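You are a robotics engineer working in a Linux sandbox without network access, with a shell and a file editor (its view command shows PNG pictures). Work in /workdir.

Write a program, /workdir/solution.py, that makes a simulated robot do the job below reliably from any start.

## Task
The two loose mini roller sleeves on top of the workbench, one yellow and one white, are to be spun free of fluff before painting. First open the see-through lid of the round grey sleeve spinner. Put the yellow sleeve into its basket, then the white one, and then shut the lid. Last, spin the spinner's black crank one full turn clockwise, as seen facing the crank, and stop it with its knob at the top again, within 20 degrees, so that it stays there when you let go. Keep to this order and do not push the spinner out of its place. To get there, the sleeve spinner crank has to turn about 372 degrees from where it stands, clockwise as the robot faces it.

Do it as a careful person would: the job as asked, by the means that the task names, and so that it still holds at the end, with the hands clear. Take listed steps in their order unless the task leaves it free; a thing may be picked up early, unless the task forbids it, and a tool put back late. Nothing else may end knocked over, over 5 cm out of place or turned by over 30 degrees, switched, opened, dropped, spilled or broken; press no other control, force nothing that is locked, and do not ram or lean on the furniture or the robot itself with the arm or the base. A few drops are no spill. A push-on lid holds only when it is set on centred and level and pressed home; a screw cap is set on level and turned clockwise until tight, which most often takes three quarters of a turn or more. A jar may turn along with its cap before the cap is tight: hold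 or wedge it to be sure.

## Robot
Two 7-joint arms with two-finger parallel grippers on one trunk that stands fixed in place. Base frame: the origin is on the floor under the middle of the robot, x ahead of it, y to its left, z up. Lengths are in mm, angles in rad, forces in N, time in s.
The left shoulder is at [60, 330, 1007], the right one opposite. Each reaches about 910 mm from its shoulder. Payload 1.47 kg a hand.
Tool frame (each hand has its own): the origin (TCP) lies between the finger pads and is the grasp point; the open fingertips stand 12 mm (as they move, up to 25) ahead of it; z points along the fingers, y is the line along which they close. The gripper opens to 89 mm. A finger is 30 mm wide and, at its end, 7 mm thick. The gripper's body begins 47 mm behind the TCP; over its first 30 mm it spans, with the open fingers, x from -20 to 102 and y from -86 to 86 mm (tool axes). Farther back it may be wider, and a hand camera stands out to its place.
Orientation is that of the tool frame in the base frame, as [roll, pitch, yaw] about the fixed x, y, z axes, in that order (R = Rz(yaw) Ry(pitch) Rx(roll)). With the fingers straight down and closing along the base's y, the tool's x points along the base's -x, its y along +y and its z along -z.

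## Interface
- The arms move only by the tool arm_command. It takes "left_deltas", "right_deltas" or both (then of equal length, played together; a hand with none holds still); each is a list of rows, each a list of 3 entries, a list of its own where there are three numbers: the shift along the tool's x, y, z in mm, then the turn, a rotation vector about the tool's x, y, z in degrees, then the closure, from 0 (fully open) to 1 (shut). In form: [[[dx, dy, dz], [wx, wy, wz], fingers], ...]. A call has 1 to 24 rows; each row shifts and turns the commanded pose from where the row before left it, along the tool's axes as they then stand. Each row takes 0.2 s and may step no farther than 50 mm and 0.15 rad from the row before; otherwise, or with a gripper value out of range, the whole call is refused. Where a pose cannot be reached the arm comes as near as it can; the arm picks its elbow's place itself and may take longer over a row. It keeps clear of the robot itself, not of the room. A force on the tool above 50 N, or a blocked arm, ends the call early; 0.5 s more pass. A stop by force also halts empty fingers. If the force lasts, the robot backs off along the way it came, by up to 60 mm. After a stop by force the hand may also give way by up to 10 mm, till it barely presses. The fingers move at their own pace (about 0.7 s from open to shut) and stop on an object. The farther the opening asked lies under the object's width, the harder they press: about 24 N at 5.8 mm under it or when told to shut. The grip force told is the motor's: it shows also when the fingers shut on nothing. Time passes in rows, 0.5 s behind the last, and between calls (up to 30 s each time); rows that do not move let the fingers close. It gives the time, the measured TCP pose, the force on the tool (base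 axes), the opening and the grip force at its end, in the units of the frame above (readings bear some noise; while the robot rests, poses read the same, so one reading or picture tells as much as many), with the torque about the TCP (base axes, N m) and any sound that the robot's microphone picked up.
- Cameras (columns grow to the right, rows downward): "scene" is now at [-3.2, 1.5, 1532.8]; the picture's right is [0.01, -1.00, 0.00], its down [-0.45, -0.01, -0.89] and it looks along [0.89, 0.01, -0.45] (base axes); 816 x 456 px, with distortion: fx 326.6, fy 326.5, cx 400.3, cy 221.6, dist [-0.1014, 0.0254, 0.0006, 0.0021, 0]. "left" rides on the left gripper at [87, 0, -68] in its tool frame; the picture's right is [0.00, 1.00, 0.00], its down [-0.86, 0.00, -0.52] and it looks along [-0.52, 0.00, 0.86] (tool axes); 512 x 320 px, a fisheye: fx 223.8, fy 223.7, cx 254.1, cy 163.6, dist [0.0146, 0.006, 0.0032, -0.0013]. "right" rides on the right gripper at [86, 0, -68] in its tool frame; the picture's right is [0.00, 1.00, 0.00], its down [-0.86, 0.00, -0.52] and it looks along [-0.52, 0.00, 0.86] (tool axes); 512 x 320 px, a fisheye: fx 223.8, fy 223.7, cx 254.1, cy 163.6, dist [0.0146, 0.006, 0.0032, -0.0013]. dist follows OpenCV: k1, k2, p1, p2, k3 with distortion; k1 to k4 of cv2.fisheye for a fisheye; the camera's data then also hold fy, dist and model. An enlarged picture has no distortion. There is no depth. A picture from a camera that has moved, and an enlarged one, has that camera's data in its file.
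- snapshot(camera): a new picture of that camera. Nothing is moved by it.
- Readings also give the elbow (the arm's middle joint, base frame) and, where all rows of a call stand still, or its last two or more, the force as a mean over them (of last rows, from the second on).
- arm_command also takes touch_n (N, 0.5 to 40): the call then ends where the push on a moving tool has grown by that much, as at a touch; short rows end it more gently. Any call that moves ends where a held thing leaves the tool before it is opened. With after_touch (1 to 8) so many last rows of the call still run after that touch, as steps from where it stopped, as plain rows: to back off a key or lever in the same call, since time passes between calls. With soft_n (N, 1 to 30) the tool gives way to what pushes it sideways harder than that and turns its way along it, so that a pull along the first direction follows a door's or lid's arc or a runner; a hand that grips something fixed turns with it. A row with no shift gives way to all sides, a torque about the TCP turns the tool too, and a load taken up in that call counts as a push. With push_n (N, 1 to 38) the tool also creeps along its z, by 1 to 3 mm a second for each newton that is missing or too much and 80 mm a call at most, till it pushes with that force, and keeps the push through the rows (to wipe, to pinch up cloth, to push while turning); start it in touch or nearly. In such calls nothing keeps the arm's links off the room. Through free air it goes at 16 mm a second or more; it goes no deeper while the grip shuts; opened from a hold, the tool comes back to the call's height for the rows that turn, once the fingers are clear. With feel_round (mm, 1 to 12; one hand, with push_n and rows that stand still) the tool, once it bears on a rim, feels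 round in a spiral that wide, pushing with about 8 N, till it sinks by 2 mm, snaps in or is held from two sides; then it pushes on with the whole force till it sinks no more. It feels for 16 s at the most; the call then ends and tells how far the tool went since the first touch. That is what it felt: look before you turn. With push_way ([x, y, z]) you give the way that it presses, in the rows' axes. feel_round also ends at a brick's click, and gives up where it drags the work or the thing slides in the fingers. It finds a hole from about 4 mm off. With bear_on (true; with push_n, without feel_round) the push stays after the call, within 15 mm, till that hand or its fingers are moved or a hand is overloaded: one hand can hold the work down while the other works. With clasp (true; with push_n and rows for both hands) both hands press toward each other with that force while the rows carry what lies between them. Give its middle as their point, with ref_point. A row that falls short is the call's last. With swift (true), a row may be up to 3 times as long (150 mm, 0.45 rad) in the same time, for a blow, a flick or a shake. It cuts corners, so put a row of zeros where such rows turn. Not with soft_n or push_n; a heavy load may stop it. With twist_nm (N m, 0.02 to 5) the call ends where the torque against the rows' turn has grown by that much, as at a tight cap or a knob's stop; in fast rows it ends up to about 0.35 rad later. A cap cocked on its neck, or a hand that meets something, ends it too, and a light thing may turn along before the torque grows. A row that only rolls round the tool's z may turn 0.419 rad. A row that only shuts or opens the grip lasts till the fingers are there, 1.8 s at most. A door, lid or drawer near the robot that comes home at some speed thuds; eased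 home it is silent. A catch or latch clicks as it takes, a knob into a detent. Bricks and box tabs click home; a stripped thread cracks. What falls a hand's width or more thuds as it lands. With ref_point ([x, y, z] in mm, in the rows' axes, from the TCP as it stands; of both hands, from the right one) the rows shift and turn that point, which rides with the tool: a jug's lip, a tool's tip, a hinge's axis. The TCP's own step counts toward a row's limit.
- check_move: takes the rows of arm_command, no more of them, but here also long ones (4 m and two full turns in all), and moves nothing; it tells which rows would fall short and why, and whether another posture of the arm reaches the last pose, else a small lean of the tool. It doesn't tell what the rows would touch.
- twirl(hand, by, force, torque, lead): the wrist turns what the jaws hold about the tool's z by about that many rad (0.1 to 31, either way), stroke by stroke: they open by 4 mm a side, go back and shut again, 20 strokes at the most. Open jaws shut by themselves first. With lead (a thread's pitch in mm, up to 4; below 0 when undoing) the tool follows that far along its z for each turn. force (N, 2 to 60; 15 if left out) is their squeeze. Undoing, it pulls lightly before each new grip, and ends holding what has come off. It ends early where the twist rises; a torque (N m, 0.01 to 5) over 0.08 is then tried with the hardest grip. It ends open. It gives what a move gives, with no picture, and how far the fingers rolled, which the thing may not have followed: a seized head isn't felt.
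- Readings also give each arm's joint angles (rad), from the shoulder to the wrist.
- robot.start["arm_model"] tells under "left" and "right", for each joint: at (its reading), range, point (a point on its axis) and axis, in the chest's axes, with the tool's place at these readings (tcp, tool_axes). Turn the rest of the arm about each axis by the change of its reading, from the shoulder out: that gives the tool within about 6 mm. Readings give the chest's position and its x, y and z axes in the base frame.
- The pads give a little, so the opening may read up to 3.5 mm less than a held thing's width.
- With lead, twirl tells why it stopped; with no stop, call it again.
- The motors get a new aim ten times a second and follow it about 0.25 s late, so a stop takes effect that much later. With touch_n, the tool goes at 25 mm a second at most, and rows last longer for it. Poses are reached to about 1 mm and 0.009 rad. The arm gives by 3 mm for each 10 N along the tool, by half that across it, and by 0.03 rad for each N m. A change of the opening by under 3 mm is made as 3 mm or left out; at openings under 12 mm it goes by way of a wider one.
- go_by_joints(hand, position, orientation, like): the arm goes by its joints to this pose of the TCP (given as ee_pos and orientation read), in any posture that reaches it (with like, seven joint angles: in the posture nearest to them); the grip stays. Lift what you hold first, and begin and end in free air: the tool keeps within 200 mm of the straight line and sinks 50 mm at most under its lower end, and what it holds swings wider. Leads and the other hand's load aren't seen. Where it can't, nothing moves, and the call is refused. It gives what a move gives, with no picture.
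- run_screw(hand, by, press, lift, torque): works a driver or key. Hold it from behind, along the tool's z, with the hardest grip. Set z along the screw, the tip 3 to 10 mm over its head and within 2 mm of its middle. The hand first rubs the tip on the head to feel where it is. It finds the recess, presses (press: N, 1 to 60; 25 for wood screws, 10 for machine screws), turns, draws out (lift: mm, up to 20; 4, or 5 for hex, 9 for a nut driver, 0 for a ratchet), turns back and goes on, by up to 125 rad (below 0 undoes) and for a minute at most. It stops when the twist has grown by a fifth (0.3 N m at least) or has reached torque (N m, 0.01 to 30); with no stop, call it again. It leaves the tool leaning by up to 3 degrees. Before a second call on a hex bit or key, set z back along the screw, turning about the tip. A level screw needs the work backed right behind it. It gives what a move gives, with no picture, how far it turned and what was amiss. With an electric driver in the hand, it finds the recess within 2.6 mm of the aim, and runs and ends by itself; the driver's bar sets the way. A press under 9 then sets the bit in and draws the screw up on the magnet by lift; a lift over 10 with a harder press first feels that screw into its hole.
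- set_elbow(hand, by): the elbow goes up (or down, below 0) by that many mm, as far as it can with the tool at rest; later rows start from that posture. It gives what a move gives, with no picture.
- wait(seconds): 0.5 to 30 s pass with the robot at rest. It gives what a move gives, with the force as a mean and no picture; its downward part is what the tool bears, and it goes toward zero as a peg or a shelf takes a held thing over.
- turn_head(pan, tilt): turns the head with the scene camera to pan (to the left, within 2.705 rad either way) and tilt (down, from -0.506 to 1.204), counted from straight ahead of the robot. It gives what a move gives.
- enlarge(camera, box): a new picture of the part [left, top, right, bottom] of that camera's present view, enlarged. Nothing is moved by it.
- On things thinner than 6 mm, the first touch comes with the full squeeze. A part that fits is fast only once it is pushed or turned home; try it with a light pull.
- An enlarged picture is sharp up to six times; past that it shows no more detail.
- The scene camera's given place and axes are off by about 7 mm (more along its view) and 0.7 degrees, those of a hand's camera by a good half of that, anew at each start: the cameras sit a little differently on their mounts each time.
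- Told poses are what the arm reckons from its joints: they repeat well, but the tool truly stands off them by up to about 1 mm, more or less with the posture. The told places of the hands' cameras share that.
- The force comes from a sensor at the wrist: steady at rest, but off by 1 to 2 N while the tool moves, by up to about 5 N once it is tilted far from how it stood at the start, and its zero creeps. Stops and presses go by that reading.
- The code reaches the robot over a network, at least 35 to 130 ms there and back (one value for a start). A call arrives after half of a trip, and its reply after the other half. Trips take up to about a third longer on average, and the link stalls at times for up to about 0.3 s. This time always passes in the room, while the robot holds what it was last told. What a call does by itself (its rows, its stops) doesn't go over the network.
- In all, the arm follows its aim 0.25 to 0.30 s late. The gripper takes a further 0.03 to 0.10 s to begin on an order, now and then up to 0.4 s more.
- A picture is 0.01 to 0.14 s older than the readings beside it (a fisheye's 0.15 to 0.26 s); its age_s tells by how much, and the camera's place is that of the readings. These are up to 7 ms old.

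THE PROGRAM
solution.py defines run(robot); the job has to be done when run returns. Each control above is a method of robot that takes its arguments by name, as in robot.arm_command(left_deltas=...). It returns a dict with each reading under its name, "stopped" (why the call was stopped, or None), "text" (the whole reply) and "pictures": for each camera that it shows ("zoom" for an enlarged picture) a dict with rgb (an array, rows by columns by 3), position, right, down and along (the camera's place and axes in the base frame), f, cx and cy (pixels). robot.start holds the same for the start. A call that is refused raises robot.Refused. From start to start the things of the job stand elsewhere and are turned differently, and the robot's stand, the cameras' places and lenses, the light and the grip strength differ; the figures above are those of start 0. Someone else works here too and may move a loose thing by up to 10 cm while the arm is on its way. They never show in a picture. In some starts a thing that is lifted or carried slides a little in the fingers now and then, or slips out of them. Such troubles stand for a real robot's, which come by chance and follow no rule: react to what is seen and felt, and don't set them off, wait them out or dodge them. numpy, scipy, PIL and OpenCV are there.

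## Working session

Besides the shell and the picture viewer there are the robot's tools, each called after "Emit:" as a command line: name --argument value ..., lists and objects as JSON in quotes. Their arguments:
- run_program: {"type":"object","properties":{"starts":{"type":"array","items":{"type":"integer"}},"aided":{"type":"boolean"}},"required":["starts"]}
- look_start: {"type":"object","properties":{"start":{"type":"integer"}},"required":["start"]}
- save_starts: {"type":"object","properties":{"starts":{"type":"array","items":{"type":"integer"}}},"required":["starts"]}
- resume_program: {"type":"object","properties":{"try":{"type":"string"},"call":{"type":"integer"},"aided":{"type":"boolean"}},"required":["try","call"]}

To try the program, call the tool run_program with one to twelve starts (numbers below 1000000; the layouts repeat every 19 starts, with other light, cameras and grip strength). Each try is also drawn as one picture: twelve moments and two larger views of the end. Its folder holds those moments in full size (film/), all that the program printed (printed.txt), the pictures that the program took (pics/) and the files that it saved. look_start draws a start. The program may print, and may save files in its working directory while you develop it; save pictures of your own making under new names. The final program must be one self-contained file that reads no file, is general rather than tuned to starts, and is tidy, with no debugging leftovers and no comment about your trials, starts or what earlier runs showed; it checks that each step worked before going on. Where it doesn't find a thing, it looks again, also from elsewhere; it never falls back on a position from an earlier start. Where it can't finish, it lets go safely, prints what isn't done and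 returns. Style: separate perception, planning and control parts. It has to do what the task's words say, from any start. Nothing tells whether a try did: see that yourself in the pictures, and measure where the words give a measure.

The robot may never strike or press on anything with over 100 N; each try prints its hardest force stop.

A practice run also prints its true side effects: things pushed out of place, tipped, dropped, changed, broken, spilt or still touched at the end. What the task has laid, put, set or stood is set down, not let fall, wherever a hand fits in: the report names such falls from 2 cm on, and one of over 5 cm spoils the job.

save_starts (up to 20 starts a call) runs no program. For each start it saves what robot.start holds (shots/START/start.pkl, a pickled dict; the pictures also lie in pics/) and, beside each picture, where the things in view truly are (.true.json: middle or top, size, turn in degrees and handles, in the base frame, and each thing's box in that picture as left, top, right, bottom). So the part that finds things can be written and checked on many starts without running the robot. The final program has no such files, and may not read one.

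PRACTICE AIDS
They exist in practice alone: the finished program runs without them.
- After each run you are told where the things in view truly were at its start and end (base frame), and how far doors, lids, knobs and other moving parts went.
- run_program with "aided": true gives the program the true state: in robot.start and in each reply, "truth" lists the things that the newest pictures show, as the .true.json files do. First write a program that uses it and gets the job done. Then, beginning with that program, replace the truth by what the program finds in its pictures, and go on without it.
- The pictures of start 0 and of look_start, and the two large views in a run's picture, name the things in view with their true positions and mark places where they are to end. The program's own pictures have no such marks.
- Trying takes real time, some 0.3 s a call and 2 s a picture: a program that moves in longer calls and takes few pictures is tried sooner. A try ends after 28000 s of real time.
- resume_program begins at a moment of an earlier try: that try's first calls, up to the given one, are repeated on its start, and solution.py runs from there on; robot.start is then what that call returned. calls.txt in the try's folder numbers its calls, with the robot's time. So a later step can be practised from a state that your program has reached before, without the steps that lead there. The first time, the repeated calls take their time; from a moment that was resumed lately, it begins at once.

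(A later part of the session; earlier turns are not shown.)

```bash
cd /workdir && for s in 13 14 1 3 7 10; do echo "=== $s"; grep -E "PLAN|STOPPED|REFUSED|LOAD|SOUND" runs/013_start$s/printed.txt | grep -v "None \[" | sed 's/STOPPED stopped in row/STOP/; s/(.* hand): the force on the tool changed.*//' | cut -c1-220; done
```

```text
=== 13
PLAN right 0.68 [20. 20.] [ 0.   -0.55  0.57  2.65 -1.29  1.47  0.57] [ 0.07 -1.19 -0.46  2.05 -0.88  1.    0.44]
PLAN right 0.95 (30, array([ 0.99, -0.12, -0.  ]), 70.0) [-1.82 -1.01  1.2   2.03  1.26  1.21 -0.77] [-1.97 -1.04  1.46  1.99  1.42  1.07 -0.82]
LOAD expected [-15.2    0.    38.32] true [-14.95   0.02  38.89] tilt 1 expected 0
PLAN right 0.47 (array([ 365., -576.,  977.]), array([-39.,   0.,   0.]), 18) [-1.94 -0.96  0.52  1.99  0.81  1.59 -0.66] [-1.85 -1.16  0.64  2.42  0.95  1.37 -0.76]
LOAD expected [-15.2    0.    38.32] true [-15.21   0.03  38.71] tilt 1 expected 0
LOAD expected [-15.2    0.    38.32] true [-14.91  -0.49  38.01] tilt 1 expected 0
99 t=140.9 cpu=15 arm_command follow<set_down<put_in r p=[360.9, -573.6, 1068.0] F=[-1.1, -0.9, 0.1] w=20.4 q=[-1.81 -1.11  0.74  2.48  0.99  1.24 -0.76] STOP 18 
PLAN right 1.04 (10, array([0.99, 0.15, 0.  ]), 70.0) [-0.02 -0.72  0.12  2.41  0.1   1.28 -0.09] [-0.01 -0.64  0.15  2.63  0.11  0.98 -0.09]
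LOAD expected [-9.38  0.   42.65] true [-9.61 -1.   43.9 ] tilt 1 expected 0
PLAN right 0.27 (array([ 324., -545.,  977.]), array([-34.,   0.,   0.]), 7) [-1.13 -0.5   0.26  1.74  0.17  1.72 -0.25] [-1.1  -0.65  0.28  2.22  0.22  1.39 -0.29]
LOAD expected [-9.38  0.   42.65] true [-9.34 -0.12 43.73] tilt 0 expected 0
LOAD expected [-9.38  0.   42.65] true [-9.14 -0.98 43.68] tilt 1 expected 0
142 t=198.9 cpu=24 arm_command follow<set_down<put_in r p=[326.1, -545.5, 1071.9] F=[-0.4, -0.5, 0.6] w=20.0 q=[-1.1  -0.64  0.3   2.33  0.23  1.28 -0.29] STOP 17 
PLAN right 0.61 [20. 20.] [-0.18 -1.2  -0.33  2.02 -0.6   1.05  0.27] [-0.49 -0.66  0.7   2.67 -1.41  1.07  0.59]
167 t=238.8 cpu=28 arm_command follow<carry_lid<swing_lid r p=[441.1, -440.4, 1111.0] F=[-2.8, 0.4, -0.5] w=20.0 q=[-0.52 -0.66  0.73  2.67 -1.42  1.08  0.6 ] STOP 6 
PLAN left 2.62 [ 26. -42.  30.] [ 0.27  0.46  1.19  2.09  0.42 -0.27  2.01] [ 1.28  0.79 -0.13  1.68 -0.68 -0.55  0.54]
189 t=271.2 cpu=30 arm_command follow<stroke<turn_crank l p=[208.5, -423.9, 1008.0] F=[-0.5, -0.9, -1.2] w=44.0 q=[ 0.95  0.66  0.56  1.7   0.24 -0.26  1.46] STOP 10 (left hand): the arm was blocked (arm near the other a
PLAN left 2.37 [ 26. -33.  30.] [ 0.76  0.57  0.72  2.13  0.33 -0.62 -0.6 ] [ 1.4   0.54 -0.17  1.75 -0.47 -0.3  -2.14]
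203 go_by_joints go_to_posture<travel<move<go_to_start<gts<stroke REFUSED it found no way there; nothing moved
PLAN left 2.13 [ 26. -42.  30.] [ 0.33  0.85  1.22  2.12  0.45 -0.55 -1.17] [ 0.88  0.61  0.44  1.73 -0.53 -0.25 -2.44]
=== 14
PLAN right 0.48 [8. 8.] [ 1.53  0.06 -0.61  2.14 -1.86  1.14  0.69] [ 1.32 -0.66 -0.9   1.84 -1.48  0.52  1.09]
49 go_by_joints go_to_posture<travel<move<go_to_start<gts<carry_lid REFUSED it found no way there; nothing moved
PLAN right 1.03 (35, array([0.72, 0.7 , 0.  ]), 70.0) [ 0.74  0.28  0.04  1.71 -0.02  0.54  0.01] [ 0.75  0.54  0.03  1.55 -0.03  0.44  0.02]
LOAD expected [-16.39   0.    36.94] true [-15.8    0.59  37.47] tilt 0 expected 0
PLAN right 0.61 (array([ 667., -148.,  977.]), array([6., 0., 0.]), 32) [ 1.7   0.45 -1.73  1.49  0.5   1.1  -0.09] [ 1.78  0.48 -1.66  1.87  0.58  0.74 -0.16]
LOAD expected [-16.39   0.    36.94] true [-16.81   0.77  38.04] tilt 1 expected 0
LOAD expected [-16.39   0.    36.94] true [-17.18   0.73  38.41] tilt 1 expected 0
98 t=141.1 cpu=11 arm_command follow<set_down<put_in r p=[659.6, -148.1, 1068.2] F=[0.7, -0.2, 0.5] w=20.4 q=[ 1.6   0.49 -1.47  1.85  0.62  0.67 -0.19] STOP 16 
PLAN left 0.39 (40, array([ 1.  , -0.08, -0.  ]), 70.0) [ 0.12  0.5  -0.05  1.45  0.04  0.49 -0.03] [ 0.1   0.82 -0.04  1.15  0.05  0.48 -0.03]
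LOAD expected [-17.45   0.    35.46] true [-17.11  -0.33  36.53] tilt 1 expected 0
PLAN left 0.31 (array([500., 150., 880.]), array([-22.,   0.,   0.]), 0) [ 0.41 -0.47 -0.02  2.56 -0.03  0.35  0.02] [ 0.4  -0.5  -0.02  2.73 -0.03  0.21  0.02]
LOAD expected [-17.45   0.    35.46] true [-16.43   0.34  35.92] tilt 0 expected 0
LOAD expected [-17.45   0.    35.46] true [-17.19  -0.45  36.45] tilt 1 expected 0
140 t=192.2 cpu=17 arm_command follow<set_down<put_in l p=[491.1, 153.9, 968.5] F=[0.3, 0.1, 1.0] w=20.9 q=[ 0.4  -0.33 -0.01  2.7  -0.    0.07  0.  ] STOP 17 
PLAN right 1.2 (10, array([0.68, 0.74, 0.  ]), 70.0) [ 0.85  0.44 -0.02  1.22  0.01  1.31 -0.01] [ 0.85  0.5  -0.02  1.39  0.01  1.07 -0.01]
LOAD expected [-9.38  0.   42.65] true [-8.81  0.26 43.43] tilt 1 expected 0
PLAN right 0.78 (array([ 616., -154.,  977.]), array([17.,  0., 10.]), 6) [ 1.32  0.55 -1.64  1.16  0.73  1.63 -0.35] [ 1.29  0.68 -1.54  1.36  0.76  1.55 -0.41]
LOAD expected [-9.38  0.   42.65] true [-8.88 -0.03 44.  ] tilt 10 expected 10
LOAD expected [-9.38  0.   42.65] true [-8.57  0.61 43.47] tilt 1 expected 0
180 t=245.4 cpu=21 arm_command follow<set_down<put_in r p=[617.6, -153.5, 1071.2] F=[0.3, 0.2, 0.1] w=20.9 q=[ 1.31  0.66 -1.46  1.47  0.72  1.42 -0.41] STOP 17 
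PLAN right 0.45 [8. 8.] [ 0.79 -0.67 -0.53  2.03 -1.16  0.4   0.95] [ 0.95  0.18 -0.19  1.97 -1.95  1.01  0.7 ]
203 t=288.2 cpu=23 arm_command follow<carry_lid<swing_lid r p=[621.4, -4.5, 1110.5] F=[1.0, -0.8, 3.6] w=20.4 q=[-1.43 -1.44  1.3   1.54 -2.51 -0.38  2.31] STOP 6 
207 t=296.2 cpu=27 go_by_joints go_to_posture<travel<move<park<overlook<swing_lid r p=[585.5, -22.9, 1107.4] F=[0.2, 0.3, 2.5] w=46.3 q=[-1.33 -1.46  1.24  1.68 -2.43 -0.42  2.28] dq=0.48 STOPPED stopped (right hand): th
=== 1
PLAN right 0.48 [8. 8.] [ 1.52  0.06 -0.61  2.14 -1.86  1.14  0.69] [ 1.32 -0.66 -0.9   1.84 -1.48  0.52  1.09]
49 go_by_joints go_to_posture<travel<move<go_to_start<gts<carry_lid REFUSED it found no way there; nothing moved
PLAN left 1.27 (35, array([ 0.97, -0.25, -0.  ]), 70.0) [ 0.22  0.28  0.04  1.7  -0.02  0.54  0.01] [ 0.23  0.54  0.03  1.55 -0.03  0.44  0.02]
LOAD expected [-16.39   0.    36.94] true [-16.19  -0.24  38.18] tilt 1 expected 0
PLAN left 0.63 (array([ 659., -169.,  977.]), array([-40.,   0.,  10.]), 35) [ 0.7   0.37 -0.02  1.16  0.02  0.83 -0.02] [ 0.7   0.54 -0.02  1.18  0.02  0.81 -0.02]
LOAD expected [-16.39   0.    36.94] true [-16.32   0.28  37.82] tilt 10 expected 10
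LOAD expected [-16.39   0.    36.94] true [-16.48  -0.12  37.56] tilt 0 expected 0
96 t=129.2 cpu=10 arm_command follow<set_down<put_in l p=[652.9, -163.9, 1067.7] F=[-0.3, -0.1, 1.0] w=20.8 q=[ 0.69  0.64  0.01  1.1  -0.01  0.79 -0.  ] STOP 17 
PLAN right 2.04 (10, array([0.69, 0.72, 0.  ]), 70.0) [ 0.81  0.24 -0.01  1.5   0.    1.23 -0.  ] [ 0.81  0.33 -0.01  1.65  0.    0.99 -0.  ]
LOAD expected [-9.38  0.   42.65] true [-9.71  1.87 42.65] tilt 1 expected 0
PLAN right 1.62 (array([ 614., -157.,  977.]), array([-10.,   0.,  10.]), 5) [ 0.83  0.22 -0.55  1.12 -0.05  1.53  0.48] [ 0.79  0.26 -0.54  1.39  0.06  1.37  0.44]
LOAD expected [-9.38  0.   42.65] true [-9.08  1.35 42.88] tilt 9 expected 10
LOAD expected [-9.38  0.   42.65] true [-8.86  1.28 43.01] tilt 1 expected 0
134 t=177.3 cpu=14 arm_command follow<set_down<put_in r p=[616.1, -156.6, 1071.2] F=[0.7, 0.3, 0.4] w=20.5 q=[ 0.72  0.25 -0.46  1.5   0.04  1.25  0.46] STOP 17 
PLAN right 0.45 [8. 8.] [ 0.8  -0.68 -0.54  2.03 -1.17  0.41  0.96] [ 0.97  0.18 -0.21  1.97 -1.95  1.    0.7 ]
158 t=215.4 cpu=16 arm_command follow<carry_lid<swing_lid r p=[622.2, -3.8, 1110.6] F=[0.2, 4.0, 1.8] w=20.8 q=[ 0.88  0.18 -0.12  1.98 -1.98  1.02  0.69] STOP 6 
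PLAN right 0.83 [ 26. -12.  30.] [ 0.98 -0.57  0.13  2.65 -1.2   1.1  -0.89] [ 0.89 -0.15 -0.08  2.67 -1.74  0.9   2.45]
PLAN left 0.8 [ 26. -12.  30.] [ 0.95  0.1   0.28  2.28 -1.64  0.89  2.27] [ 0.88  0.09  0.17  2.12 -1.58  0.75 -0.59]
=== 3
PLAN right 0.48 [8. 8.] [ 1.52  0.06 -0.61  2.14 -1.86  1.14  0.69] [ 1.31 -0.65 -0.9   1.84 -1.48  0.52  1.09]
49 go_by_joints go_to_posture<travel<move<go_to_start<gts<carry_lid REFUSED it found no way there; nothing moved
PLAN left 1.34 (35, array([ 0.75, -0.66, -0.  ]), 70.0) [-0.18 -0.65  0.81  2.43  0.83  0.69 -0.6 ] [-0.41 -0.31  1.17  2.4   0.77  0.32 -0.57]
LOAD expected [-16.39   0.    36.94] true [-16.54   0.76  38.23] tilt 1 expected 0
PLAN left 0.81 (array([ 659., -169.,  977.]), array([-40.,   0.,  10.]), 35) [ 0.67  0.37  0.03  1.16 -0.01  0.83 -0.  ] [ 0.67  0.54  0.03  1.18 -0.02  0.81  0.  ]
LOAD expected [-16.39   0.    36.94] true [-16.44  -0.28  38.54] tilt 9 expected 10
LOAD expected [-16.39   0.    36.94] true [-16.87  -0.62  38.41] tilt 0 expected 0
100 t=144.9 cpu=11 arm_command follow<set_down<put_in l p=[653.8, -164.2, 1068.5] F=[-0.4, -0.3, 0.9] w=20.5 q=[ 0.66  0.64  0.06  1.11 -0.05  0.78  0.01] STOP 17 
PLAN left 2.0 (25, array([ 1.  , -0.09, -0.  ]), 70.0) [ 0.01  0.4   0.1   1.42 -0.05  0.89  0.03] [ 0.02  0.59  0.09  1.37 -0.07  0.75  0.04]
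LOAD expected [-13.89   0.    39.59] true [-12.95  -0.29  40.19] tilt 0 expected 0
PLAN left 1.51 (array([ 622., -143.,  977.]), array([-46.,   0.,  10.]), 43) [ 0.61  0.32  0.08  1.11  0.05  1.11 -0.13] [ 0.64  0.54  0.08  1.06  0.01  1.1  -0.11]
LOAD expected [-13.89   0.    39.59] true [-13.19  -0.42  40.  ] tilt 10 expected 10
LOAD expected [-13.89   0.    39.59] true [-12.98  -0.86  39.53] tilt 0 expected 0
138 t=192.7 cpu=14 arm_command follow<set_down<put_in l p=[619.1, -140.1, 1068.6] F=[-0.2, -0.1, 1.0] w=20.5 q=[ 0.63  0.6   0.09  1.08 -0.01  1.03 -0.1 ] STOP 18 
PLAN right 0.45 [8. 8.] [ 0.93 -0.72 -0.58  2.01 -1.27  0.49  1.  ] [ 1.11  0.19 -0.37  1.97 -1.94  0.98  0.71]
162 t=231.3 cpu=15 arm_command follow<carry_lid<swing_lid r p=[620.6, -3.6, 1111.3] F=[0.3, 1.2, 1.5] w=20.0 q=[ 1.06  0.19 -0.31  1.98 -1.96  1.    0.7 ] STOP 5 
PLAN right 0.82 [ 26. -12.  30.] [ 1.07 -0.57  0.06  2.64 -1.23  1.14 -0.88] [ 0.99 -0.15 -0.18  2.67 -1.75  0.91  2.45]
PLAN left 0.8 [ 26. -12.  30.] [ 1.1   0.09  0.11  2.29 -1.64  0.87  2.27] [ 1.04  0.09  0.01  2.11 -1.57  0.74 -0.59]
=== 7
PLAN right 0.48 [8. 8.] [ 1.58  0.06 -0.67  2.14 -1.86  1.13  0.69] [ 1.37 -0.7  -0.9   1.84 -1.52  0.57  1.1 ]
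PLAN left 1.28 (35, array([ 1.  , -0.05, -0.  ]), 70.0) [ 0.3  -0.64 -0.23  2.61 -0.28  0.56  0.2 ] [ 0.32 -0.31 -0.3   2.6  -0.28  0.23  0.21]
LOAD expected [-16.39   0.    36.94] true [-16.92  -0.56  38.1 ] tilt 0 expected 0
PLAN left 0.72 (array([ 659., -169.,  977.]), array([-40.,   0.,  10.]), 35) [ 0.69  0.37  0.    1.16  0.01  0.83 -0.01] [ 0.69  0.54  0.    1.19  0.    0.81 -0.01]
LOAD expected [-16.39   0.    36.94] true [-16.94  -0.13  38.72] tilt 10 expected 10
LOAD expected [-16.39   0.    36.94] true [-16.84  -0.51  37.78] tilt 0 expected 0
97 t=138.3 cpu=12 arm_command follow<set_down<put_in l p=[652.6, -163.4, 1068.0] F=[-1.0, 1.0, 1.4] w=19.9 q=[ 0.68  0.64  0.02  1.12 -0.01  0.78 -0.01] STOP 17 
PLAN left 2.02 (25, array([ 0.99, -0.16, -0.  ]), 70.0) [ 0.18 -0.26 -0.02  2.21 -0.01  0.76  0.01] [ 0.18 -0.04 -0.02  2.24 -0.    0.51  0.  ]
LOAD expected [-13.89   0.    39.59] true [-13.51  -0.31  40.37] tilt 0 expected 0
PLAN left 1.58 (array([ 622., -130.,  977.]), array([-43.,   0.,  10.]), 33) [ 0.58  0.32  0.12  1.11 -0.    1.11 -0.06] [ 0.6   0.5   0.11  1.13 -0.04  1.08 -0.05]
LOAD expected [-13.89   0.    39.59] true [-13.39  -0.63  40.4 ] tilt 10 expected 10
LOAD expected [-13.89   0.    39.59] true [-13.6   -1.08  40.47] tilt 0 expected 0
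138 t=193.6 cpu=15 arm_command follow<set_down<put_in l p=[619.2, -126.6, 1069.9] F=[-1.0, 0.8, 1.4] w=19.2 q=[ 0.6   0.56  0.12  1.14 -0.05  1.01 -0.04] STOP 18 
PLAN right 0.45 [8. 8.] [ 0.95 -0.73 -0.59  2.01 -1.29  0.51  1.01] [ 1.14  0.19 -0.4   1.97 -1.93  0.98  0.71]
161 t=234.1 cpu=16 arm_command follow<carry_lid<swing_lid r p=[622.0, -4.1, 1111.0] F=[-0.9, -1.5, 1.4] w=19.9 q=[ 1.1   0.2  -0.35  1.97 -1.94  1.    0.69] STOP 6 
PLAN right 0.82 [ 26. -12.  30.] [ 1.1  -0.57  0.03  2.64 -1.24  1.16 -0.88] [ 1.04 -0.15 -0.23  2.67 -1.75  0.92  2.45]
PLAN left 0.81 [ 26. -12.  30.] [ 0.8   0.11  0.43  2.28 -1.65  0.9   2.27] [ 0.73  0.09  0.33  2.11 -1.59  0.76 -0.59]
=== 10
PLAN right 0.62 [8. 8.] [ 1.47  0.19 -0.69  2.01 -1.87  0.98  0.71] [ 1.19 -0.3  -1.06  1.72 -1.04  0.2   0.91]
52 go_by_joints go_to_posture<travel<move<go_to_start<gts<carry_lid REFUSED it found no way there; nothing moved
PLAN right 1.63 (25, array([0.99, 0.16, 0.  ]), 70.0) [ 0.76  0.6   0.04  1.08 -0.31  1.12  0.72] [ 0.73  0.76  0.03  1.06 -0.32  0.97  0.72]
LOAD expected [-13.89   0.    39.59] true [-14.11   0.27  40.53] tilt 1 expected 0
PLAN right 0.77 (array([ 720., -142.,  977.]), array([14.,  4., 10.]), 14) [-1.78 -0.48  1.66  1.36  0.68  1.06 -0.32] [-1.88 -0.58  1.81  1.51  0.74  1.02 -0.38]
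LOAD expected [-13.89   0.    39.59] true [-13.74   0.29  40.61] tilt 14 expected 14
LOAD expected [-13.89   0.    39.59] true [-13.27   0.35  40.36] tilt 4 expected 4
105 t=156.8 cpu=10 arm_command follow<set_down<put_in r p=[710.3, -145.4, 1069.8] F=[-0.8, -0.2, 0.6] w=20.0 q=[-1.96 -0.65  1.88  1.49  0.81  0.98 -0.41] STOP 17 
PLAN right 1.14 (20, array([0.71, 0.7 , 0.  ]), 70.0) [ 0.82  0.48 -0.05  1.25  0.03  1.07 -0.02] [ 0.82  0.63 -0.05  1.27  0.04  0.9  -0.02]
LOAD expected [-12.48   0.    40.74] true [-11.81   0.5   41.14] tilt 0 expected 0
PLAN right 0.66 (array([ 667., -152.,  977.]), array([ 4.,  0., 30.]), 20) [ 1.2  -0.31 -0.69  1.89 -0.74  0.75  0.74] [ 1.14  0.35 -1.01  1.48  0.27  1.13  0.07]
LOAD expected [-12.48   0.    40.74] true [-12.17   0.18  41.86] tilt 30 expected 30
LOAD expected [-12.48   0.    40.74] true [-11.9    0.54  41.11] tilt 0 expected 0
145 t=206.4 cpu=13 arm_command follow<set_down<put_in r p=[665.3, -151.3, 1069.9] F=[-0.7, -0.8, 0.4] w=19.5 q=[ 0.98  0.35 -0.81  1.53  0.23  1.03  0.1 ] STOP 16 
PLAN right 0.52 [8. 8.] [ 1.21 -0.67 -0.79  1.88 -1.41  0.54  1.05] [ 1.53  0.5  -1.04  1.79 -1.78  0.64  0.79]
160 go_by_joints go_to_posture<travel<move<go_to_start<gts<carry_lid REFUSED it found no way there; nothing moved
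170 t=246.0 cpu=14 arm_command follow<carry_lid<swing_lid r p=[671.4, -3.9, 1110.9] F=[-2.7, -0.9, 0.8] w=20.0 q=[ 1.47  0.46 -0.94  1.79 -1.83  0.7   0.77] STOP 7 
PLAN right 0.51 [ 26. -12.  30.] [ 0.48 -0.52  0.4   2.59 -1.2   0.81 -0.95] [ 0.37 -0.04  0.32  2.54 -1.84  0.81  2.46]
PLAN left 0.48 [26.  0. 30.] [ 0.77  0.31  0.47  2.04 -1.55  1.11  2.21] [ 0.69  0.27  0.4   1.9  -1.5   0.99 -0.62]
204 go_by_joints go_to_posture<travel<move<go_to_start<gts<stroke REFUSED it found no way there; nothing moved
```

```bash
cd /workdir && ls && ls src dev && wc -l src/*.py dev/*.py && cat dev/build.sh && cat src/00_common.py
```

```text
dev
pics
runs
shots
solution.py
src
start0
dev:
base.py
build.sh
e1.py
hooks.py
kin.py
offline.py
stub.py
vis.py
why.py

src:
00_common.py
30_plan.py
40_control.py
50_job.py
  134 src/00_common.py
  544 src/30_plan.py
   83 src/40_control.py
  269 src/50_job.py
   52 dev/base.py
   19 dev/e1.py
   57 dev/hooks.py
   47 dev/kin.py
   19 dev/offline.py
   62 dev/stub.py
   45 dev/vis.py
   12 dev/why.py
 1343 total
#!/bin/bash
# build.sh stub|dev|final
cd /workdir
join() { for f in "$@"; do cat $f; printf '\n\n'; done; }
case $1 in
 stub) join src/00_common.py dev/stub.py src/30_plan.py src/40_control.py src/50_job.py dev/hooks.py > solution.py;;
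 dev) join src/*.py dev/hooks.py > solution.py;;
 final) join src/*.py | python3 -c "import sys; sys.stdout.write(sys.stdin.read().rstrip()+'\n')" > solution.py;;
esac
python3 -c "import ast; ast.parse(open('solution.py').read())" && wc -l solution.py
"""Loads two roller sleeves into a hand-cranked spinner, shuts it and turns its crank once.

Parts: shapes of the things, perception, planning, control, and the job that ties them together.
Lengths are in mm and angles in rad; places are in the robot's base frame unless said otherwise.
"""
from collections import namedtuple
from dataclasses import dataclass, replace
from itertools import product
from math import ceil, cos, pi, radians, sin

import cv2
import numpy as np
from scipy.optimize import least_squares
from scipy.spatial.transform import Rotation

SIDES = ("left", "right")
COLOURS = ("yellow", "white")
X, Y, Z = np.eye(3)


class Trouble(Exception):
    """A step did not work."""


def unit(v):
    v = np.asarray(v, float)
    return v / np.maximum(np.linalg.norm(v, axis=-1, keepdims=True), 1e-9)


def turn(axis, angle):
    return Rotation.from_rotvec(np.asarray(axis, float) * angle).as_matrix()


def turn_between(a, b):
    """The rotation vector, in the axes a, that takes them to the axes b."""
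    return Rotation.from_matrix(a.T @ b).as_rotvec()


def axes_from(z, x):
    """Axes with the given z and with their x as near to the given one as can be."""
    z = unit(z)
    x = unit(x - z * (z @ x))
    return np.column_stack([x, np.cross(z, x), z])


def level(heading):
    """Horizontal unit vectors of the given headings."""
    heading = np.asarray(heading, float)
    return np.stack([np.cos(heading), np.sin(heading), 0 * heading], -1)


def heading_of(v):
    return float(np.arctan2(v[1], v[0]))


def wrap(angle):
    return (angle + pi) % (2 * pi) - pi


# ======================================================================================================
# Shapes of the things
# ======================================================================================================
# The spinner's own frame lies on the bench under the basket's axis. Seen facing the crank, its x points
# away and its y to the left. The crank's angle counts clockwise from the top.

USUAL_BENCH_HEIGHT = 880.0
BASE_LOW, BASE_HIGH = np.array([-130.0, -130.0, 8.0]), np.array([130.0, 140.0, 70.0])
DRUM_RADIUS, DRUM_INSIDE, DRUM_TOP = 117.0, 112.0, 228.0
BAND_RADIUS, BAND_LOW, BAND_HIGH = 122.0, 210.0, 224.0
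BASKET_INSIDE, BASKET_TOP, BASKET_FLOOR = 89.0, 210.0, 97.0
RIB_INSIDE, RIB_TOP = 68.0, 190.0
HINGE = np.array([0.0, -130.0, 235.0])
HINGE_LOW, HINGE_HIGH = np.array([-40.0, -140.0, 190.0]), np.array([40.0, -120.0, 230.0])
LID_RADIUS, LID_TOP, LID_OPEN = 121.0, 236.0, radians(97)
TAB_LOW, TAB_HIGH = np.array([-25.0, 110.0, 229.0]), np.array([25.0, 150.0, 241.0])
CRANK_AXIS, CRANK_RADIUS = np.array([0.0, 20.0, 75.0]), 55.0
KNOB_ROOT, KNOB_END, KNOB_RADIUS = -150.0, -201.0, 11.0
SLEEVE_RADIUS, SLEEVE_HALF = 18.0, 50.0

FULL_OPENING = 88.8
FINGER_HALF_WIDTH = 15.0
CAMERA_PLACE, CAMERA_PITCH = np.array([87.0, 0.0, -68.0]), radians(31.2)


def fingertip_reach(opening):
    """How far the fingertips stand ahead of the TCP at an opening."""
    return np.interp(opening, [20, 36, 50, 60, 70, 80, 89], [24.5, 24.0, 22.5, 20.5, 18.2, 15.2, 12.0])


def knob_place(crank, x):
    """The point of the knob's axis at the given x, in the spinner's frame."""
    return CRANK_AXIS + np.array([x, -CRANK_RADIUS * sin(crank), CRANK_RADIUS * cos(crank)])


def swing_with_lid(points, lid):
    """Points of the shut lid, in the spinner's frame, once it has opened by an angle."""
    return (points - HINGE) @ turn(X, lid).T + HINGE


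@dataclass(frozen=True)
class Spinner:
    origin: np.ndarray
    yaw: float
    crank: float = 0.0
    lid: float = 0.0

    @property
    def axes(self):
        return turn(Z, self.yaw)

    @property
    def bench(self):
        return self.origin[2]

    def to_base(self, points):
        return np.asarray(points, float) @ self.axes.T + self.origin

    def to_own(self, points):
        return (points - self.origin) @ self.axes


@dataclass(frozen=True)
class Sleeve:
    centre: np.ndarray
    axis: np.ndarray

    @property
    def upright(self):
        return abs(self.axis[2]) > 0.9


Waypoint = namedtuple("Waypoint", "place axes opening")
```

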